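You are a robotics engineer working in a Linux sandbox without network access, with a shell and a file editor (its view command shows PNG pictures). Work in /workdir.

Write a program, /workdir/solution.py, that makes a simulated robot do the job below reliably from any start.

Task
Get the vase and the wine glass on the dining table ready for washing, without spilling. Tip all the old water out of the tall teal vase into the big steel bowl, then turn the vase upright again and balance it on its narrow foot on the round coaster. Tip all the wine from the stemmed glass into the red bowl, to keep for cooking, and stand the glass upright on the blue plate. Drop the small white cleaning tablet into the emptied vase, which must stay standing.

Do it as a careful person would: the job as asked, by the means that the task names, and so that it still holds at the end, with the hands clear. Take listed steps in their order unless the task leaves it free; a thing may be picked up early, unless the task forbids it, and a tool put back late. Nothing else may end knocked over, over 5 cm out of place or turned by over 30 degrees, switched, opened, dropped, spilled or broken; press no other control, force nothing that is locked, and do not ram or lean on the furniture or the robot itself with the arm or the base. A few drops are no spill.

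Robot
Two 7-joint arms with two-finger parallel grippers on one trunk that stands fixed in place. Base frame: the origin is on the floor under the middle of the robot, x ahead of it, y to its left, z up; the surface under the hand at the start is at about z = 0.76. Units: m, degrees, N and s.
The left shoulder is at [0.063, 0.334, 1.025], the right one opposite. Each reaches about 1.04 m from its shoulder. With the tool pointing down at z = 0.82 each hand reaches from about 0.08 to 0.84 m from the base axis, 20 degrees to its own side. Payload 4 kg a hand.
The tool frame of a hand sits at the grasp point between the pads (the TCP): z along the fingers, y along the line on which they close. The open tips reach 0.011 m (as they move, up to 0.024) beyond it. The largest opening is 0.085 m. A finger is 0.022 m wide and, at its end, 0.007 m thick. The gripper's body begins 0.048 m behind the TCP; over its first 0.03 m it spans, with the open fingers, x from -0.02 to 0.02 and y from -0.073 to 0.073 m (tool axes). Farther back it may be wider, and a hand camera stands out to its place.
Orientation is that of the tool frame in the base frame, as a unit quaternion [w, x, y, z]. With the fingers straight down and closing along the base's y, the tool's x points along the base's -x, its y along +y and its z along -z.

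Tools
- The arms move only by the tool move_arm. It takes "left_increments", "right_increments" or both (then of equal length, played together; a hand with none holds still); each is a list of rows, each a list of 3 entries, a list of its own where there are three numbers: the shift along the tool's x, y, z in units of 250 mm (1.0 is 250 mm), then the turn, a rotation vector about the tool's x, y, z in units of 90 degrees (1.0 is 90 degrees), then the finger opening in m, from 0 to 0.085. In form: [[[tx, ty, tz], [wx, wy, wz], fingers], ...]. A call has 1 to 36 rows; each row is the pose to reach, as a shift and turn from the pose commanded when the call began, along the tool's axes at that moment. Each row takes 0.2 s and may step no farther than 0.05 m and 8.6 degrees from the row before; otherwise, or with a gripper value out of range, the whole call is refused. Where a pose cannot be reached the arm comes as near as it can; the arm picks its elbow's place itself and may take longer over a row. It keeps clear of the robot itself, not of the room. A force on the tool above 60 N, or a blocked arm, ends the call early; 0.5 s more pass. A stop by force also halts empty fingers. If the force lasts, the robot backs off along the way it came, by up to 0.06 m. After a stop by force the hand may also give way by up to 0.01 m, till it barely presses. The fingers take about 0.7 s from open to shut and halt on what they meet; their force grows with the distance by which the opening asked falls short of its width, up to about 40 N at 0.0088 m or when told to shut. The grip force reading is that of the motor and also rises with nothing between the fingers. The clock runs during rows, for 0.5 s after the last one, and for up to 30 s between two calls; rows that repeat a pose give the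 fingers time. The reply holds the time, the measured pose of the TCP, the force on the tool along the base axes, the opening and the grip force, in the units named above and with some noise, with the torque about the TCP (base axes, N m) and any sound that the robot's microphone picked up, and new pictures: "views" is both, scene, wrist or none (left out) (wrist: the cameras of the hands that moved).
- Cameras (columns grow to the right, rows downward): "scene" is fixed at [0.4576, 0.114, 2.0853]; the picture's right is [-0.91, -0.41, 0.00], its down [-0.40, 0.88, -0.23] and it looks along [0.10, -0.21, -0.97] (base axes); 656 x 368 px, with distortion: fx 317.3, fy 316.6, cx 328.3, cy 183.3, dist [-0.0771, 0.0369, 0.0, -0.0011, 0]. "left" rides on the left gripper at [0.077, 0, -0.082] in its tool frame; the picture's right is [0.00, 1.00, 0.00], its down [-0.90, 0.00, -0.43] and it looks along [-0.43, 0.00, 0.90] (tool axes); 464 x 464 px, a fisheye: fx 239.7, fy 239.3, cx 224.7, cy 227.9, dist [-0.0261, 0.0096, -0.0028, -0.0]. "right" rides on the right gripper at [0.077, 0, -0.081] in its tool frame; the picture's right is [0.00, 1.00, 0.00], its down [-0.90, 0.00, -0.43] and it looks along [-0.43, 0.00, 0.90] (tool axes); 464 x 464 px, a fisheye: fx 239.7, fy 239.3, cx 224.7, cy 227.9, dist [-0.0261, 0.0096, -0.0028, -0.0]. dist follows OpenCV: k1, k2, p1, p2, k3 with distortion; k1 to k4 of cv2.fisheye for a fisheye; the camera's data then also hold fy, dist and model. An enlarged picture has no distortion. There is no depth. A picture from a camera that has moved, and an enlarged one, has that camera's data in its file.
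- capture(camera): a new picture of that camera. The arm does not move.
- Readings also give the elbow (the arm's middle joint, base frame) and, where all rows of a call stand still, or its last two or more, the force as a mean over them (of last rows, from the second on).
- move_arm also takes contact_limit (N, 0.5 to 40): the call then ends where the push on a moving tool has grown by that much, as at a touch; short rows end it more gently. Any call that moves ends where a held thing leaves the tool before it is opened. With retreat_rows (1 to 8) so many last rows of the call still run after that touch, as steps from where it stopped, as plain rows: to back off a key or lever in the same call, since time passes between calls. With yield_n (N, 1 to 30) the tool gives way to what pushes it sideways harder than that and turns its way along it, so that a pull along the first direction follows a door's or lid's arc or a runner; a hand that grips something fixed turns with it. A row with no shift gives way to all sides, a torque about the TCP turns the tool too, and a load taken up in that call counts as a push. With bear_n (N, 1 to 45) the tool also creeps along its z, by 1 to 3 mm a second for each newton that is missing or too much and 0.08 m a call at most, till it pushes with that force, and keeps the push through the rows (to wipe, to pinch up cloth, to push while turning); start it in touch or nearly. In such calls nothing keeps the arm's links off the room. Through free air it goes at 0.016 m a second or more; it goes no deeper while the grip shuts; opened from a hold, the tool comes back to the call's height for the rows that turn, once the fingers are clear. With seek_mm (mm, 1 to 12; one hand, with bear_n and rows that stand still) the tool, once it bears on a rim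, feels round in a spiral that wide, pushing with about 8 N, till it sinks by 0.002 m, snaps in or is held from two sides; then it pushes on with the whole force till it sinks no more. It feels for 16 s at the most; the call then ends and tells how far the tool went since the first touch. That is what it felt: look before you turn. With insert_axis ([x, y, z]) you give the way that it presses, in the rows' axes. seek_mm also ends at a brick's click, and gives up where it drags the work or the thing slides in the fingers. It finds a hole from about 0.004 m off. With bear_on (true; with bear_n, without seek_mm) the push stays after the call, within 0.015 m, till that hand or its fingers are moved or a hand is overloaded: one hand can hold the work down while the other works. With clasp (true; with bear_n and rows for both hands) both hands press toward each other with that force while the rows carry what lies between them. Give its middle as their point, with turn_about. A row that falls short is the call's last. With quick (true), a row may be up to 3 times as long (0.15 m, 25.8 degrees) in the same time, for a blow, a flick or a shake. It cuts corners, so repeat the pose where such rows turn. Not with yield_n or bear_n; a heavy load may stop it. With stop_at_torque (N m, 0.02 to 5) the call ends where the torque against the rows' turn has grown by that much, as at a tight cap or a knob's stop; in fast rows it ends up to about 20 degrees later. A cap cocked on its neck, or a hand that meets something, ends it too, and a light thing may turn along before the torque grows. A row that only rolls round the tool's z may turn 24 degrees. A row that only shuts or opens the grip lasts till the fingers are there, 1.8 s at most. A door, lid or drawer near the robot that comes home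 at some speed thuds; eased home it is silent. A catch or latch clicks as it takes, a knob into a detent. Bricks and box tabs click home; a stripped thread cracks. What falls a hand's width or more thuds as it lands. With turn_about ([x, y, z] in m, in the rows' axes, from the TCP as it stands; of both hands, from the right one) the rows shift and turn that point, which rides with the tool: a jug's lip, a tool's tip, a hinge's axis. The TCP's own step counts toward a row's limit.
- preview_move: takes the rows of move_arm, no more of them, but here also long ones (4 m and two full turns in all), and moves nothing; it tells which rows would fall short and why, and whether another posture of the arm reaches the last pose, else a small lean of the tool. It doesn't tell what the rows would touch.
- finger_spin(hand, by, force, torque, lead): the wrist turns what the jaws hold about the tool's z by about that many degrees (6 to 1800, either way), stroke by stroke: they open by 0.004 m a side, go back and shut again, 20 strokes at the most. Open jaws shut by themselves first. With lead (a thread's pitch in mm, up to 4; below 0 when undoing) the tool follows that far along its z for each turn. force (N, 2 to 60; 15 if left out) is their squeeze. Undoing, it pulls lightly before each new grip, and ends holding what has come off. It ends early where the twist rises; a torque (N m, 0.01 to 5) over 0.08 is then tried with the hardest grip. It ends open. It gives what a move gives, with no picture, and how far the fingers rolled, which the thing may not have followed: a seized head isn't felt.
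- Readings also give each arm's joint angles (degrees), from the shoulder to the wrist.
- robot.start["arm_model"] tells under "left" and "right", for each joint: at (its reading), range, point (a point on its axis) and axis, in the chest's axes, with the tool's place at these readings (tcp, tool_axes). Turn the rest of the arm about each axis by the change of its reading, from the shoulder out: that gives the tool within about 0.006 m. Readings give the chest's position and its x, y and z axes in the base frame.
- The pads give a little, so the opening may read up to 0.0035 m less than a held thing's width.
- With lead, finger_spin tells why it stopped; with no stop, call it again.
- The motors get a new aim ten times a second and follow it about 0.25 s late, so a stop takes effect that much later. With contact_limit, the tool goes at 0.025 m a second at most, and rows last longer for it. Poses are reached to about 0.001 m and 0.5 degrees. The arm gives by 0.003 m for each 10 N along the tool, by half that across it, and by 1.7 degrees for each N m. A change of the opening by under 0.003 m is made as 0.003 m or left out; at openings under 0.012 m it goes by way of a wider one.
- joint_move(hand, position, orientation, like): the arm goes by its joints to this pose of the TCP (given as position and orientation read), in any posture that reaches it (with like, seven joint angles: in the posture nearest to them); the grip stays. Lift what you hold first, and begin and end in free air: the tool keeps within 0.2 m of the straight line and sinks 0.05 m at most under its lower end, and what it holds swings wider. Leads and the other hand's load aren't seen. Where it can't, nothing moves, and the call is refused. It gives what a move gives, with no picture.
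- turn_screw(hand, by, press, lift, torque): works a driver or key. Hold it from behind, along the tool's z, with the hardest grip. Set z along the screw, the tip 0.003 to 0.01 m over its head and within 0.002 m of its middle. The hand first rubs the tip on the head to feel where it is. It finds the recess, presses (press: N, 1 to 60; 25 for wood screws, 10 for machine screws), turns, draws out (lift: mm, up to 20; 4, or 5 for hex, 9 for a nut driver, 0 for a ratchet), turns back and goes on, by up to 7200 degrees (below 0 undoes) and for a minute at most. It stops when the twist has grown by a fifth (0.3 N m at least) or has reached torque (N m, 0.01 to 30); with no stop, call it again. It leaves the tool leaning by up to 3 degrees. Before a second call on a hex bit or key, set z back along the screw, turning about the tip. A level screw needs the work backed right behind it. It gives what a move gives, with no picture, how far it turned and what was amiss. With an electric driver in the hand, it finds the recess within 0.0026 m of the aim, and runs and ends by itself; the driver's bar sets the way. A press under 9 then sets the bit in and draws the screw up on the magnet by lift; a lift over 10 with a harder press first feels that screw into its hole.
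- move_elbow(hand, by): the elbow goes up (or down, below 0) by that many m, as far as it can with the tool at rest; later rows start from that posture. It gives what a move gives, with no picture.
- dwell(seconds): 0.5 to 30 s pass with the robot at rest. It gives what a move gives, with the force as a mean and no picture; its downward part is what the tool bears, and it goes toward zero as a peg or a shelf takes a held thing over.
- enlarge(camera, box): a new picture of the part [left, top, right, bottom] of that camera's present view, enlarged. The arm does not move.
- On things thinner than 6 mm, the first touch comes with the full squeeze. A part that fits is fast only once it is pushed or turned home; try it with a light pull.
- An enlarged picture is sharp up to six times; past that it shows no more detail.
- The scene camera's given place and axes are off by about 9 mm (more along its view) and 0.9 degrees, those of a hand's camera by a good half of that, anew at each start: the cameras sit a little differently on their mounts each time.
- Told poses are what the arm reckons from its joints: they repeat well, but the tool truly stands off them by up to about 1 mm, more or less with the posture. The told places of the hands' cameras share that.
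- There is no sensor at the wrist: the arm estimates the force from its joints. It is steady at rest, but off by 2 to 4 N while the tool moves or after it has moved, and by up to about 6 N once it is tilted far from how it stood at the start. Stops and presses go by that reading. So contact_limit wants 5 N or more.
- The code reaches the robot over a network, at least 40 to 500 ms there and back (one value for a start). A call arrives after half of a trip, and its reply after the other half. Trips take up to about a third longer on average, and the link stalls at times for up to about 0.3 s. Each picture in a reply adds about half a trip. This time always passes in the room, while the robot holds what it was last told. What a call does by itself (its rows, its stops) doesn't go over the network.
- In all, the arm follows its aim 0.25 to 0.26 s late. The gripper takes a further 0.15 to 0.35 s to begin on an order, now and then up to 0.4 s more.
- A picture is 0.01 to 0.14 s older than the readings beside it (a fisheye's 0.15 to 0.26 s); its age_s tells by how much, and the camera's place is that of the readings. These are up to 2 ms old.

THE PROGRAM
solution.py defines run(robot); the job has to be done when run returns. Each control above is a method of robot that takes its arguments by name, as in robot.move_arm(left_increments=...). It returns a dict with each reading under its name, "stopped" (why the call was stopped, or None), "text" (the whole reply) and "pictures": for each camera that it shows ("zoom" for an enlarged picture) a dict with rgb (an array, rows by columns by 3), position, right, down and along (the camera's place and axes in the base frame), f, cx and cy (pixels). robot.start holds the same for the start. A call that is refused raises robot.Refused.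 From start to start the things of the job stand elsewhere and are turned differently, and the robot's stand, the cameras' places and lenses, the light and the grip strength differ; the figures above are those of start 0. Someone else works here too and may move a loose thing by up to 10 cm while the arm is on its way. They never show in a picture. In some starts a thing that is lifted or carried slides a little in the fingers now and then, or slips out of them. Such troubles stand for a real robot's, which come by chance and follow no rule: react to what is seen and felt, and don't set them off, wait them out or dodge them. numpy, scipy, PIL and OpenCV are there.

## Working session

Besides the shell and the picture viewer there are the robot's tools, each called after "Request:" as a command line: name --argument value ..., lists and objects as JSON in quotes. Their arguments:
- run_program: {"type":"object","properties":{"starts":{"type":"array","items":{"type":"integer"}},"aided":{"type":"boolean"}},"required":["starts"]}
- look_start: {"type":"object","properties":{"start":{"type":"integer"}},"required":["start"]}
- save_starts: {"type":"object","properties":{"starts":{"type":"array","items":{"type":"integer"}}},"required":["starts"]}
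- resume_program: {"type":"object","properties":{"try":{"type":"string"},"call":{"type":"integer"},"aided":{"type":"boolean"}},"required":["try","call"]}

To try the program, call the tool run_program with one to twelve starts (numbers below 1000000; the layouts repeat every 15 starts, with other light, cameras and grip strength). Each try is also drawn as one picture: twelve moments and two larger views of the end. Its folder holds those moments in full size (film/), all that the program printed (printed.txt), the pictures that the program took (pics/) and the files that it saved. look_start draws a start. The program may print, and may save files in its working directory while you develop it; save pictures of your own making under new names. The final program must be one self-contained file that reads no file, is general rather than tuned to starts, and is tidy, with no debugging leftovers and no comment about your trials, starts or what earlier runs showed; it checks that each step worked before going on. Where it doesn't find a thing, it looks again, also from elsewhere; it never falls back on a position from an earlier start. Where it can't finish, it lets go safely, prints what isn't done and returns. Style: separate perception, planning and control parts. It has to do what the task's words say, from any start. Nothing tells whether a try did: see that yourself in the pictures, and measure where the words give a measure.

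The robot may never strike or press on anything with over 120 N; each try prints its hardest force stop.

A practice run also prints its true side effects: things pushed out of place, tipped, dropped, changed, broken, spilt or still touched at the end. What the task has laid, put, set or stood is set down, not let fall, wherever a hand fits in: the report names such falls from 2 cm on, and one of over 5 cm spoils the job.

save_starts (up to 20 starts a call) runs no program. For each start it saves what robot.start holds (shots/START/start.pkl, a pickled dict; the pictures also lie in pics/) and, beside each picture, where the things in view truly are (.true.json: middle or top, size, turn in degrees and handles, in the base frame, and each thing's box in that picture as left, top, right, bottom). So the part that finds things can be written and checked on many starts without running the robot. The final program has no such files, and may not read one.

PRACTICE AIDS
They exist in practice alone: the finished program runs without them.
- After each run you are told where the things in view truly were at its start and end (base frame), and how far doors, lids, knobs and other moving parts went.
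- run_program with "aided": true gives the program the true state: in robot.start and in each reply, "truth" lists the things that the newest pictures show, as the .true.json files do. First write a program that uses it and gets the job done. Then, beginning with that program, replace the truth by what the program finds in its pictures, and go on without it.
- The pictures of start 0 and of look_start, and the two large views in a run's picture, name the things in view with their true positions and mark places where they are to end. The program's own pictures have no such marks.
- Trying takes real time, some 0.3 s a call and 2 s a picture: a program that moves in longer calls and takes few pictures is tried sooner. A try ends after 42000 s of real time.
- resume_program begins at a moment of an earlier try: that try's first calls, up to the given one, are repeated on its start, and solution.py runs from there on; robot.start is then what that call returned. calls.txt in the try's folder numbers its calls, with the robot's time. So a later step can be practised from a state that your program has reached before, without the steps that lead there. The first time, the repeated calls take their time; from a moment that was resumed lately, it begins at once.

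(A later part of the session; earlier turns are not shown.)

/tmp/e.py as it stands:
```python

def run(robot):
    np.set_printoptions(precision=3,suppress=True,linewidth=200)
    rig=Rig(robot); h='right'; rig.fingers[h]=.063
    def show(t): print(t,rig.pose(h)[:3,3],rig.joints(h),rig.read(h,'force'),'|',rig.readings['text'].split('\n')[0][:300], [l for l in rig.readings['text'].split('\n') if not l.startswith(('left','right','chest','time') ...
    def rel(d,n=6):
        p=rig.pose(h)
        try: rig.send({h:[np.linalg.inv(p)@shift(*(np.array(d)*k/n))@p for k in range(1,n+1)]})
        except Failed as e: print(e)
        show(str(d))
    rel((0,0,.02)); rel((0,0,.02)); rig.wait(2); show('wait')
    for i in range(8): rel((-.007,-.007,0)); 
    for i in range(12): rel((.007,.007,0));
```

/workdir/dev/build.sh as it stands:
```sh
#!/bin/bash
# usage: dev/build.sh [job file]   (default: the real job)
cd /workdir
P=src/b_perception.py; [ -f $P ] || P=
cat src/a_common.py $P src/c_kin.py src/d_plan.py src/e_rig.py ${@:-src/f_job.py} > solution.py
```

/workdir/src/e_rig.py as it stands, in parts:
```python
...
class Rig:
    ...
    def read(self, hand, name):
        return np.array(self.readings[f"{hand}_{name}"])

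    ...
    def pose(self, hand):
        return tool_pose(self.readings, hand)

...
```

Request:
resume_program --try "034_start100" --call 28 --aided true

```text
start 100: the program ran to its end; ended at 89 s after 23 calls; force stops 0; side effects: tall vase is still touched; picture: runs/035_start100/film.png
truly, at the start (base frame, m): tall vase middle [0.649, 0.267, 0.905], turned 19.0 degrees; steel mixing bowl middle [0.805, -0.063, 0.822], turned 92.0 degrees; coaster middle [0.416, -0.062, 0.763], turned -146.0 degrees; wine glass middle [0.625, -0.216, 0.855], turned -177.0 degrees; popcorn bowl middle [0.826, -0.413, 0.806], turned 94.0 degrees; waffle plate middle [0.517, -0.423, 0.773], turned 123.0 degrees; dishwasher tablet middle [0.465, 0.221, 0.768], turned -119.0 degrees
truly, at the end (base frame, m): tall vase middle [0.659, 0.274, 0.91], turned 24.0 degrees; steel mixing bowl middle [0.805, -0.063, 0.822], turned 92.0 degrees; coaster middle [0.416, -0.062, 0.763], turned -146.0 degrees; wine glass middle [0.625, -0.216, 0.855], turned -177.0 degrees; popcorn bowl middle [0.826, -0.413, 0.806], turned 94.0 degrees; waffle plate middle [0.517, -0.423, 0.773], turned 123.0 degrees; dishwasher tablet middle [0.465, 0.221, 0.768], turned -119.0 degrees
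.638 0.254 1.034] [ 62.   56.    2.1  77.6 -58.4 -57.5  38. ] [ 4.2  1.5 -6.9] | time: 57.6 ['stops so far: 1']
(-0.007, -0.007, 0) [0.631 0.247 1.036] [ 62.3  55.    2.   80.  -57.8 -58.5  36.5] [ 3.6  2.3 -5.6] | time: 59.4 ['stops so far: 1']
(-0.007, -0.007, 0) [0.624 0.241 1.036] [ 62.6  54.    1.9  82.2 -57.5 -59.4  35.3] [ 5.3  2.5 -3.7] | time: 61.1 ['stops so far: 1']
(-0.007, -0.007, 0) [0.617 0.234 1.036] [ 63.   53.1   1.9  84.5 -57.1 -60.2  34.2] [ 3.3  1.8 -3.5] | time: 62.8 ['stops so far: 1']
(-0.007, -0.007, 0) [0.609 0.228 1.037] [ 63.2  52.2   1.7  86.8 -56.6 -61.2  32.6] [ 2.7  3.5 -3.4] | time: 64.6 ['stops so far: 1']
(-0.007, -0.007, 0) [0.602 0.221 1.037] [ 63.5  51.2   1.7  89.1 -56.3 -62.   31.4] [ 2.7  1.4 -4.4] | time: 66.3 ['stops so far: 1']
(-0.007, -0.007, 0) [0.595 0.213 1.037] [ 63.8  50.4   1.6  91.2 -56.  -63.   30.4] [ 3.8  3.2 -3.3] | time: 68.1 ['stops so far: 1']
(0.007, 0.007, 0) [0.603 0.219 1.037] [ 63.5  51.    1.8  89.2 -56.5 -61.6  32.2] [ 2.8  0.7 -1.4] | time: 69.8 ['stops so far: 1']
(0.007, 0.007, 0) [0.61  0.225 1.037] [ 63.2  51.8   2.   87.1 -57.  -60.6  33.7] [ 2.8 -0.4  1.1] | time: 71.6 ['stops so far: 1']
(0.007, 0.007, 0) [0.617 0.232 1.037] [ 63.1  52.8   2.3  84.8 -57.4 -59.8  35.6] [ 4.  -1.8 -0.2] | time: 73.3 ['stops so far: 1']
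(0.007, 0.007, 0) [0.625 0.238 1.036] [ 62.8  53.7   2.6  82.6 -57.7 -58.8  37.2] [ 3.5 -3.7 -0.3] | time: 75.1 ['stops so far: 1']
(0.007, 0.007, 0) [0.632 0.244 1.036] [ 62.5  54.6   2.7  80.4 -58.2 -57.8  38.8] [ 4.4 -5.4  0.2] | time: 76.8 ['stops so far: 1']
(0.007, 0.007, 0) [0.639 0.251 1.036] [ 62.3  55.5   2.8  78.1 -58.8 -56.9  40.1] [ 2.9 -4.3 -0.3] | time: 78.6 ['stops so far: 1']
(0.007, 0.007, 0) [0.646 0.258 1.036] [ 62.1  56.5   2.8  75.5 -59.5 -56.1  41.6] [ 2.8 -5.5 -0.9] | time: 80.3 ['stops so far: 1']
(0.007, 0.007, 0) [0.653 0.265 1.037] [ 61.7  57.6   2.9  73.  -60.1 -55.1  43.1] [ 3.1 -5.5 -0.3] | time: 82.1 ['stops so far: 1']
(0.007, 0.007, 0) [0.66  0.272 1.037] [ 61.5  58.6   3.   70.4 -60.8 -54.2  44.8] [ 2.4 -5.2 -1.3] | time: 83.8 ['stops so far: 1']
(0.007, 0.007, 0) [0.667 0.28  1.037] [ 61.2  59.7   2.9  67.7 -61.6 -53.3  46.4] [ 2.1 -5.5  0.3] | time: 85.6 ['stops so far: 1']
(0.007, 0.007, 0) [0.674 0.286 1.037] [ 60.9  60.9   2.9  64.9 -62.4 -52.4  48.1] [ 3.2 -6.2  0.3] | time: 87.3 ['stops so far: 1']
(0.007, 0.007, 0) [0.681 0.293 1.037] [ 60.5  62.    2.7  62.2 -63.2 -51.4  49.8] [ 3.3 -6.  -1.6] | time: 89.1 ['stops so far: 1']
```

```bash
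cd /workdir && head -6 runs/035_start100/printed.txt
```

```text
(0, 0, 0.02) [0.652 0.267 1.034] [ 61.5  58.2   2.2  72.9 -58.7 -56.4  39.7] [  3.   -1.8 -12.5] | time: 49.3 []
stopped in row 6 (right hand): the arm was blocked; the commanded pose is now the measured one
(0, 0, 0.02) [0.653 0.268 1.035] [ 61.5  57.9   2.2  72.6 -59.6 -55.6  41.4] [ 3.1 -0.5 -7.2] | time: 51.6 ['stops so far: 1', 'stopped in row 6 (right hand): the arm was blocked; the commanded pose is now the measured one']
wait [0.652 0.268 1.035] [ 61.5  57.9   2.2  72.7 -59.5 -55.6  41.3] [ 3.3 -0.8 -3.6] | time: 54.1 ['stops so far: 1']
(-0.007, -0.007, 0) [0.645 0.261 1.034] [ 61.8  57.    2.1  75.3 -58.9 -56.7  39.1] [ 4.1 -0.1 -5.8] | time: 55.9 ['stops so far: 1']
(-0.007, -0.007, 0) [0.638 0.254 1.034] [ 62.   56.    2.1  77.6 -58.4 -57.5  38. ] [ 4.2  1.5 -6.9] | time: 57.6 ['stops so far: 1']
```

```bash
cd /workdir && python3 - <<'E'
s=open('/tmp/e.py').read()
s=s[:s.index("    rel((0,0,.02)); rel")]+'''    rel((-.06,-.06,0),14); rel((0,0,.03))
    for i in range(12): rel((.006,.006,0.004),3)
'''
open('/tmp/e.py','w').write(s)
E
dev/build.sh /tmp/e.py
```

```text
(no output)
```

Request:
resume_program --try "034_start100" --call 28 --aided true

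```text
start 100: the program ran to its end; ended at 68 s after 14 calls; force stops 0; side effects: tall vase is still touched; tall vase does not stay where it was left; picture: runs/036_start100/film.png
truly, at the start (base frame, m): tall vase middle [0.649, 0.267, 0.905], turned 19.0 degrees; steel mixing bowl middle [0.805, -0.063, 0.822], turned 92.0 degrees; coaster middle [0.416, -0.062, 0.763], turned -146.0 degrees; wine glass middle [0.625, -0.216, 0.855], turned -177.0 degrees; popcorn bowl middle [0.826, -0.413, 0.806], turned 94.0 degrees; waffle plate middle [0.517, -0.423, 0.773], turned 123.0 degrees; dishwasher tablet middle [0.465, 0.221, 0.768], turned -119.0 degrees
truly, at the end (base frame, m): tall vase middle [0.658, 0.277, 0.979], turned 24.0 degrees; steel mixing bowl middle [0.805, -0.063, 0.822], turned 92.0 degrees; coaster middle [0.416, -0.062, 0.763], turned -146.0 degrees; wine glass middle [0.625, -0.216, 0.855], turned -177.0 degrees; popcorn bowl middle [0.826, -0.413, 0.806], turned 94.0 degrees; waffle plate middle [0.517, -0.423, 0.773], turned 123.0 degrees; dishwasher tablet middle [0.465, 0.221, 0.768], turned -119.0 degrees
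(-0.06, -0.06, 0) [0.59  0.209 1.035] [ 63.9  51.    1.4  92.9 -54.2 -65.7  25.6] [1.2 4.  0.3] | time: 50.9 []
(0, 0, 0.03) [0.592 0.208 1.065] [ 64.2  47.9   2.   92.3 -56.  -63.7  31.1] [  3.2  -0.6 -13.5] | time: 53.4 []
(0.006, 0.006, 0.004) [0.598 0.214 1.069] [ 64.   48.2   2.1  90.5 -56.3 -62.6  32.4] [  4.   -1.5 -13.1] | time: 54.6 []
(0.006, 0.006, 0.004) [0.603 0.22  1.072] [ 63.8  48.6   2.2  88.5 -56.9 -61.5  33.8] [  3.   -1.9 -12.1] | time: 55.7 []
(0.006, 0.006, 0.004) [0.609 0.226 1.076] [ 63.5  48.9   2.2  86.7 -57.3 -60.5  35.1] [  2.8  -1.4 -10.3] | time: 56.9 []
(0.006, 0.006, 0.004) [0.615 0.232 1.08 ] [ 63.3  49.3   2.3  84.7 -57.9 -59.5  36.5] [  2.4  -2.2 -11.9] | time: 58.0 []
(0.006, 0.006, 0.004) [0.621 0.238 1.084] [ 63.   49.8   2.3  82.5 -58.5 -58.4  38. ] [  2.   -0.9 -12.8] | time: 59.1 []
(0.006, 0.006, 0.004) [0.627 0.244 1.088] [ 62.8  50.3   2.4  80.5 -59.2 -57.3  39.5] [  3.1  -1.4 -11.4] | time: 60.3 []
(0.006, 0.006, 0.004) [0.634 0.25  1.092] [ 62.4  50.8   2.4  78.3 -59.8 -56.3  41. ] [  3.1  -1.5 -11.5] | time: 61.4 []
(0.006, 0.006, 0.004) [0.639 0.256 1.096] [ 62.2  51.3   2.4  76.2 -60.5 -55.3  42.5] [  2.2  -2.2 -11. ] | time: 62.6 []
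(0.006, 0.006, 0.004) [0.645 0.262 1.099] [ 62.   51.9   2.4  73.9 -61.4 -54.4  44.2] [  1.2  -1.6 -11.8] | time: 63.7 []
(0.006, 0.006, 0.004) [0.651 0.267 1.103] [ 61.7  52.5   2.4  71.7 -62.2 -53.4  45.9] [  1.5  -1.4 -13.4] | time: 64.9 []
(0.006, 0.006, 0.004) [0.657 0.274 1.107] [ 61.4  53.2   2.3  69.2 -63.3 -52.5  47.8] [  1.9  -1.7 -13.2] | time: 66.0 []
(0.006, 0.006, 0.004) [0.663 0.28  1.11 ] [ 61.1  54.    2.2  66.8 -64.3 -51.5  49.7] [  3.5  -0.7 -11.8] | time: 67.9 []
```

```bash
cd /workdir && python3 - <<'E'
s=open('/tmp/e.py').read()
s=s[:s.index("    rel((-.06,-.06,0),14)")]+'''    rel((-.04,-.04,0),14); rel((0,0,.04))
    for i in range(8): rel((.007,.007,1.054-rig.pose(h)[2,3]),5); rel((0,0,.02),6)
'''
open('/tmp/e.py','w').write(s)
E
dev/build.sh /tmp/e.py
```

```text
(no output)
```

Request:
resume_program --try "034_start100" --call 28 --aided true

```text
start 100: the program ran to its end; ended at 81 s after 18 calls; force stops 0; side effects: tall vase is still touched; picture: runs/037_start100/film.png
truly, at the start (base frame, m): tall vase middle [0.649, 0.267, 0.905], turned 19.0 degrees; steel mixing bowl middle [0.805, -0.063, 0.822], turned 92.0 degrees; coaster middle [0.416, -0.062, 0.763], turned -146.0 degrees; wine glass middle [0.625, -0.216, 0.855], turned -177.0 degrees; popcorn bowl middle [0.826, -0.413, 0.806], turned 94.0 degrees; waffle plate middle [0.517, -0.423, 0.773], turned 123.0 degrees; dishwasher tablet middle [0.465, 0.221, 0.768], turned -119.0 degrees
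truly, at the end (base frame, m): tall vase middle [0.667, 0.277, 0.908], turned 22.0 degrees; steel mixing bowl middle [0.805, -0.063, 0.822], turned 92.0 degrees; coaster middle [0.416, -0.062, 0.763], turned -146.0 degrees; wine glass middle [0.625, -0.216, 0.855], turned -177.0 degrees; popcorn bowl middle [0.826, -0.413, 0.806], turned 94.0 degrees; waffle plate middle [0.517, -0.423, 0.773], turned 123.0 degrees; dishwasher tablet middle [0.465, 0.221, 0.768], turned -119.0 degrees
99999999995)) [0.619 0.235 1.053] [ 63.1  52.3   2.4  84.1 -56.7 -60.6  34.2] [  2.8  -1.2 -12.1] | time: 55.0 []
(0, 0, 0.02) [0.619 0.235 1.074] [ 63.   50.4   2.3  83.6 -57.8 -59.2  36.4] [  3.1  -1.6 -11.2] | time: 56.7 []
(0.007, 0.007, np.float64(-0.019600000000000062)) [0.625 0.242 1.054] [ 62.9  53.2   2.5  81.8 -57.2 -59.6  35.2] [  2.7  -1.7 -11.3] | time: 58.3 []
(0, 0, 0.02) [0.626 0.242 1.074] [ 62.8  51.4   2.4  81.4 -58.2 -58.3  37.5] [  2.9  -0.2 -12.2] | time: 60.0 []
(0.007, 0.007, np.float64(-0.019600000000000062)) [0.633 0.249 1.054] [ 62.6  54.1   2.7  79.3 -57.7 -58.4  36.6] [  2.9  -1.4 -11.1] | time: 61.6 []
(0, 0, 0.02) [0.632 0.249 1.074] [ 62.6  52.2   2.6  79.2 -58.7 -57.4  38.7] [  2.3  -2.  -12.3] | time: 63.3 []
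(0.007, 0.007, np.float64(-0.020199999999999996)) [0.639 0.256 1.054] [ 62.4  55.1   2.8  77.  -58.3 -57.5  37.8] [  1.8  -0.9 -12.3] | time: 64.9 []
(0, 0, 0.02) [0.64  0.256 1.074] [ 62.3  53.2   2.6  76.7 -59.4 -56.4  40. ] [  3.   -1.8 -12.9] | time: 66.6 []
(0.007, 0.007, np.float64(-0.01990000000000003)) [0.647 0.263 1.054] [ 62.1  56.1   2.9  74.4 -58.9 -56.5  39.2] [  3.1  -0.3 -11.7] | time: 68.2 []
(0, 0, 0.02) [0.647 0.264 1.073] [ 62.1  54.4   2.7  74.1 -60.  -55.4  41.4] [  4.   -0.6 -11.7] | time: 69.9 []
(0.007, 0.007, np.float64(-0.019299999999999873)) [0.654 0.27  1.054] [ 61.8  57.1   3.   72.  -59.6 -55.5  40.5] [  2.5  -1.6 -12.1] | time: 71.5 []
(0, 0, 0.02) [0.654 0.271 1.05 ] [ 61.8  57.1   2.8  71.6 -60.7 -54.5  42.7] [  3.   -0.7 -11.1] | time: 73.2 []
(0.007, 0.007, np.float64(0.0044999999999999485)) [0.661 0.278 1.062] [ 61.5  57.2   2.7  68.8 -61.8 -53.3  44.9] [  1.9  -1.7 -13.1] | time: 74.8 []
stopped in row 6 (right hand): the arm was blocked; the commanded pose is now the measured one
(0, 0, 0.02) [0.662 0.279 1.047] [ 61.4  58.1   2.7  68.3 -62.9 -52.4  46.9] [  3.5  -1.2 -11.3] | time: 77.0 ['stops so far: 1', 'stopped in row 6 (right hand): the arm was blocked; the commanded pose is now the measured one']
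(0.007, 0.007, np.float64(0.007400000000000073)) [0.669 0.286 1.037] [ 61.   59.7   2.4  65.6 -64.3 -51.2  49.4] [  2.6   0.  -10.2] | time: 78.6 ['stops so far: 1']
stopped in row 6 (right hand): the arm was blocked; the commanded pose is now the measured one
(0, 0, 0.02) [0.67  0.286 1.037] [ 60.9  59.5   2.3  65.2 -65.5 -50.5  51.4] [ 2.2 -1.1 -8.4] | time: 80.8 ['stops so far: 2', 'stopped in row 6 (right hand): the arm was blocked; the commanded pose is now the measured one']
```

```bash
cd /workdir; cat dev/mk.sh; cat dev/mock.py 2>/dev/null | head -170; cat dev/why.py
```

```text
#!/bin/bash
export OMP_NUM_THREADS=1 OPENBLAS_NUM_THREADS=1; cd /workdir; m=$(( ($1+$2)/2 ))
(python3 dev/mock.py $1 $m $3 > /tmp/a.txt 2>&1 & python3 dev/mock.py $m $2 $3 > /tmp/b.txt 2>&1; wait); cat /tmp/a.txt /tmp/b.txt | grep -v 'job is done' | sed "s/'tablet off 0.00.'//" | cut -c1-${W:-420}
"""Kinematic mock: python3 dev/mock.py first last [mode]; mode 0 = real layouts, 1 = things jittered, 2 = + moved on the way"""
exec(open('/workdir/dev/load.py').read())
exec(compile(open('/workdir/src/f_job.py').read(),'/workdir/src/f_job.py','exec'))
import traceback
def free(P,sh,xy,gap=.02):
    if not(.35<xy[0]<.92 and -.62<xy[1]<.42): return False
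    return all(np.linalg.norm(P[o][:2,3]-xy)>o.widest+sh.widest+gap for o in P if o is not sh)
class Mock:
    class Refused(Exception): pass
    def __init__(s,seed,mode):
        th,st=layout(seed%20,globals()); s.rng=np.random.default_rng(seed)
        s.P={k:shift(*v,TABLE_Z) for k,v in th.items()}; s.P[TABLET]=s.P[TABLET]@turn('z',s.rng.uniform(0,180))
        if mode:
            for sh in s.P: s.jitter(sh,.05)
        s.move_at=s.rng.uniform(10,200,3) if mode>1 else []
        s.arms={h:Kinematics(st,h) for h in HANDS}; s.q={h:np.array(st[h+'_joint angles'],float) for h in HANDS}
        s.op={h:OPEN for h in HANDS}; s.held={}; s.t=0; s.worst={}; s.notes=[]; s.pics=0; s.calls=0; s.twist=0; s.falls={}
        s.start=dict(st); s.start.update(s.reply()); s.start['pictures']={}
    def jitter(s,sh,r):
        for _ in range(50):
            a=s.rng.uniform(0,7); d=s.rng.uniform(r/2,r)*np.array([np.cos(a),np.sin(a)])
            if free(s.P,sh,s.P[sh][:2,3]+d): s.P[sh]=shift(*d)@s.P[sh]; return True
    def reply(s):
        r={'stopped':None,'time':s.t}; s.calls+=1
        for h in HANDS:
            T=s.arms[h].forward(s.q[h])[0]
            r.update({h+'_position':T[:3,3],h+'_orientation':np.roll(Rotation.from_matrix(T[:3,:3]).as_quat(),1),h+'_joint angles':s.q[h],h+'_opening':s.op[h],h+'_grasp_force':20. if h in s.held else 0,h+'_force':np.array([0,0,-9. if h in s.held and s.held[h][0] is VASE else 0]),h+'_wrist_torque':np.zeros(3)})
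            if h in s.held and s.held[h][0] is VASE:
                l=np.linalg.inv(s.P[VASE])@s.arms[other(h)].forward(s.q[other(h)])[0]
                r[h+'_wrist_torque']=T[:3,2]*max(0,VASE.radius(l[2,3])+.011-np.hypot(*l[:2,3]))*70
        return r
    def where(s): return '>'.join(f.name for f in traceback.extract_stack() if f.name in vars(Job) and f.name not in('run','attempt','do_chore'))
    def note(s,key,v,w):
        if v<s.worst.get(key,(9,))[0]: s.worst[key]=(round(float(v),3),w,round(s.t))
    def step(s,w):
        sp={}
        for h in HANDS:
            T=s.arms[h].forward(s.q[h])[0]; o=s.op[h]/2
            tip=.011+.013*(1-(s.op[h]/OPEN)**2)
            fing=np.array([(x,sg*(o+y),z,r) for sg in(1,-1) for x in(-.007,.007) for y,z,r in((.004,tip-.004,.004),(.005,tip-.02,.005),(.012,tip-.045,.01))])
            sp[h]=s.arms[h].spheres(s.q[h],fing)
            if h in s.held: s.P[s.held[h][0]]=T@s.held[h][1]
            s.note('ceil',CEILING_Z+.04-(sp[h][:,2]+sp[h][:,3]).max(),w)
            s.note('room',clearance(sp[h][:-12],np.array(SURROUNDINGS[:2]+[(1.08,0,.11,1.04)]+SURROUNDINGS[3:])),w)
        s.note('arms',separation(sp['left'],sp['right']),w)
        held={v[0]:h for h,v in s.held.items()}
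        def dist(sh,pts):
            l=transform(np.linalg.inv(s.P[sh]),pts[:,:3]); hh=np.linspace(0,sh.height,30); r=np.hypot(l[:,0],l[:,1])
            d=np.hypot(np.maximum(r[:,None]-sh.radius(hh),0),l[:,2:3]-hh).min(1); return (d-pts[:,3]).min()
        for sh in s.P:
            for h in HANDS:
                if held.get(sh)==h: continue
                target=('close_in' in w or 'let_go' in w or 'empty' in w or 'pick' in w or w=='take' or 'tablet' in w) and sh in(VASE,GLASS,TABLET)
                if not ((sh is VASE and ('lay_fingers' in w or 'tip_out' in w or w.endswith('empty'))and sh in held) or (sh in(VASE,GLASS) and ('let_go' in w or 'take' in w or 'close_in' in w) and np.linalg.norm(s.arms[h].forward(s.q[h])[0][:2,3]-s.P[sh][:2,3])<.03)): s.note('thing',dist(sh,sp[h][:-12] if target else sp[h]),w+' '+h+' '+sh.name)
            for v in held:
                if v is not sh and v is not TABLET and not(('set_down' in w or 'lower' in w) and sh in(COASTER,PLATE)):
                    s.note('load',dist(sh,place_spheres(s.P[v]@heading(0,0,0,0),vessel_spheres(v))),w+' '+v.name+' '+sh.name)
        for ch in (WATER,WINE):
            T=s.P[ch.vessel]; tilt=np.degrees(np.arccos(np.clip(T[2,2],-1,1)))
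            if 65<tilt:
                dn=np.array([0,0,-1.])+T[:3,2]*T[2,2]; lip=(T@shift(z=ch.vessel.height))[:3,3]+dn/np.linalg.norm(dn)*ch.vessel.rim
                s.falls.setdefault(ch.vessel.name,[]).append((tilt,lip[2]-TABLE_Z-ch.bowl.height,np.linalg.norm(lip[:2]-s.P[ch.bowl][:2,3])))
        for i,t in enumerate(s.move_at):
            if s.t>t:
                s.move_at[i]=1e9; sh=THINGS[s.rng.integers(7)]
                if sh not in held and free(s.P,sh,s.P[sh][:2,3],0) and 'tip_out' not in w:
                    old=s.P[sh]; s.jitter(sh,.1)
                    if min(dist(sh,sp[h]) for h in HANDS)<.05: s.P[sh]=old
                    else: s.notes.append(f'moved {sh.name} in {w}')
    def move_arm(s,left_increments=None,right_increments=None,contact_limit=None,**k):
        rows={h:r for h,r in zip(HANDS,(left_increments,right_increments)) if r}; w=s.where()
        T0={h:s.arms[h].forward(s.q[h])[0] for h in rows}; n=len(next(iter(rows.values()))); assert 1<=n<=36
        G={}
        for h,r in rows.items():
            G[h]=[T0[h]]
            for t,v,f in r:
                D=shift(*np.array(t)*.25); D[:3,:3]=Rotation.from_rotvec(np.array(v)*90,degrees=True).as_matrix(); G[h].append(T0[h]@D)
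                d,a=pose_gap(G[h][-2],G[h][-1]); assert d<=.05 and a<=8.6 and 0<=f<=OPEN,(d,a,f,w)
        stop=None
        for i in range(n):
            dt=.2; short=False
            for h in rows:
                A=s.arms[h]; q=A.follow(s.q[h],G[h][i+1][None,None],6)[0,0]
                if (np.minimum(q-A.low,A.high-q)+ELBOW_RELIEF).min()<0 or pose_gap(A.forward(q)[0],G[h][i+1])[0]>.003:
                    s.notes.append(f'SHORT {h} {w} {q.round()}'); short=True
                else: s.q[h]=q
                if contact_limit: dt=max(dt,pose_gap(G[h][i],G[h][i+1])[0]/.025)
                f=rows[h][i][2]; T=G[h][i+1]
                if h not in s.held:
                    s.op[h]=f
                    for sh,hh,wd in ((VASE,.274,.078),(GLASS,.114,.072),(TABLET,.026,.026)):
                        if sh in s.P and np.linalg.norm((s.P[sh]@shift(z=hh)-T)[:3,3])<.022 and sh not in [v[0] for v in s.held.values()]:
                            if sh is TABLET and abs(T[:3,1]@s.P[sh][:3,0])>.7: wd=.036
                            if f<wd: s.held[h]=(sh,np.linalg.inv(T)@s.P[sh],wd); s.op[h]=wd
                elif f>s.held[h][2]:
                    sh=s.held.pop(h)[0]; s.op[h]=f
                    if sh is TABLET: s.notes.append(f'tablet off {np.linalg.norm((s.P[sh]-s.P[VASE])[:2,3]):.3f}'); del s.P[sh]
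            s.t+=dt; s.step(w)
            for h in rows:
                if contact_limit and h in s.held and s.held[h][0] is not TABLET:
                    T=s.P[s.held[h][0]]; fl=max([0]+[o.floor for o in (COASTER,PLATE) if np.linalg.norm((s.P[o]-T)[:2,3])<.05])
                    if T[2,3]<TABLE_Z+fl: stop='force'
            if short or stop: break
        s.t+=.9; r=s.reply(); r['stopped']=stop; return r
    def joint_move(s,hand,position,orientation,like):
        A=s.arms[hand]; tr=np.linspace(s.q[hand],like,15); p=A.forward(tr)[0][:,:3,3]; w=s.where()
        line=np.linspace(p[0],p[-1],50)
        if np.linalg.norm(p[:,None]-line,axis=-1).min(1).max()>.2 or p[:,2].min()<min(p[0,2],p[-1,2])-.05: raise s.Refused('no way')
        assert (np.minimum(tr[-1]-A.low,A.high-tr[-1])+ELBOW_RELIEF).min()>=0,(tr[-1],w)
        for q in tr: s.q[hand]=q; s.t+=(1.5+abs(tr[-1]-tr[0]).max()/22)/15; s.step(w)
        return s.reply()
    def dwell(s,seconds): s.t+=seconds+.3; return s.reply()
class MockEyes:
    def __init__(s,robot): s.robot=robot; s.vase_bottoms=[]
    def views_of(s,r): return []
    def capture(s,c): s.robot.pics+=len(c); s.robot.t+=.4*len(c); return [None]*len(c)
    def calibrate(s,v): pass
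    def find(s,shape,views,places,*a,**k):
        T=s.robot.P.get(shape)
        return T if T is None or shape is TABLET else shift(*T[:3,3])
    def measure_slide(s,*a): return 0.
    def measure_sway(s,*a): return np.zeros(2)
    def sees_wine_at(s,*a): return False
    def sees_tablet_in(s,*a): s.vase_bottoms.append(0); return TABLET not in s.robot.P
Eyes=MockEyes
if __name__=='__main__':
    mode=int(sys.argv[3]) if len(sys.argv)>3 else 0
    for seed in range(int(sys.argv[1]),int(sys.argv[2])):
        m=Mock(seed,mode); t0=time.time()
        try: run(m)
        except Exception: traceback.print_exc()
        fl={k:np.array(v) for k,v in m.falls.items()}
        print(seed,f't {m.t:.0f} calls {m.calls} pics {m.pics} cpu {time.time()-t0:.0f}',*[f"{k[:4]} tilt {v[:,0].max():.0f} h {v[:,1].max():.2f}/{v[v[:,0]>80,1].max():.2f}/{v[v[:,0]>95,1].max():.2f} off {v[:,2].max():.3f}" for k,v in fl.items()],{k:v for k,v in m.worst.items() if v[0]<.012},m.notes,flush=True)
import sys; sys.argv=sys.argv[:1]+sys.argv[1:]
src=open('/workdir/dev/mock.py').read().split("if __name__")[0]; exec(src)
pour=Planner.pour; co=Planner.carry_over
def p2(s,hold,j):
    c,p=pour(s,hold,j); T=p.start(hold.hand); print('   pour',hold.hand,hold.chore.vessel.name,round(c.merit,2),T[:3,3],T[:3,2],c.joints.round(),s.places[hold.chore.bowl][:2,3]); return c,p
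def c2(s,hold,j,pl):
    c=co(s,hold,j,pl); print('   over',hold.hand,round(c.merit,2)); return c
Planner.pour=p2; Planner.carry_over=c2; ROUNDS=4
for seed in map(int,sys.argv[2:]):
    m=Mock(seed,int(sys.argv[1])); print(seed,{k.name:v[:2,3] for k,v in m.P.items()}); run(m); print(m.notes[:6],{k:v for k,v in m.worst.items() if v[0]<.012})
```

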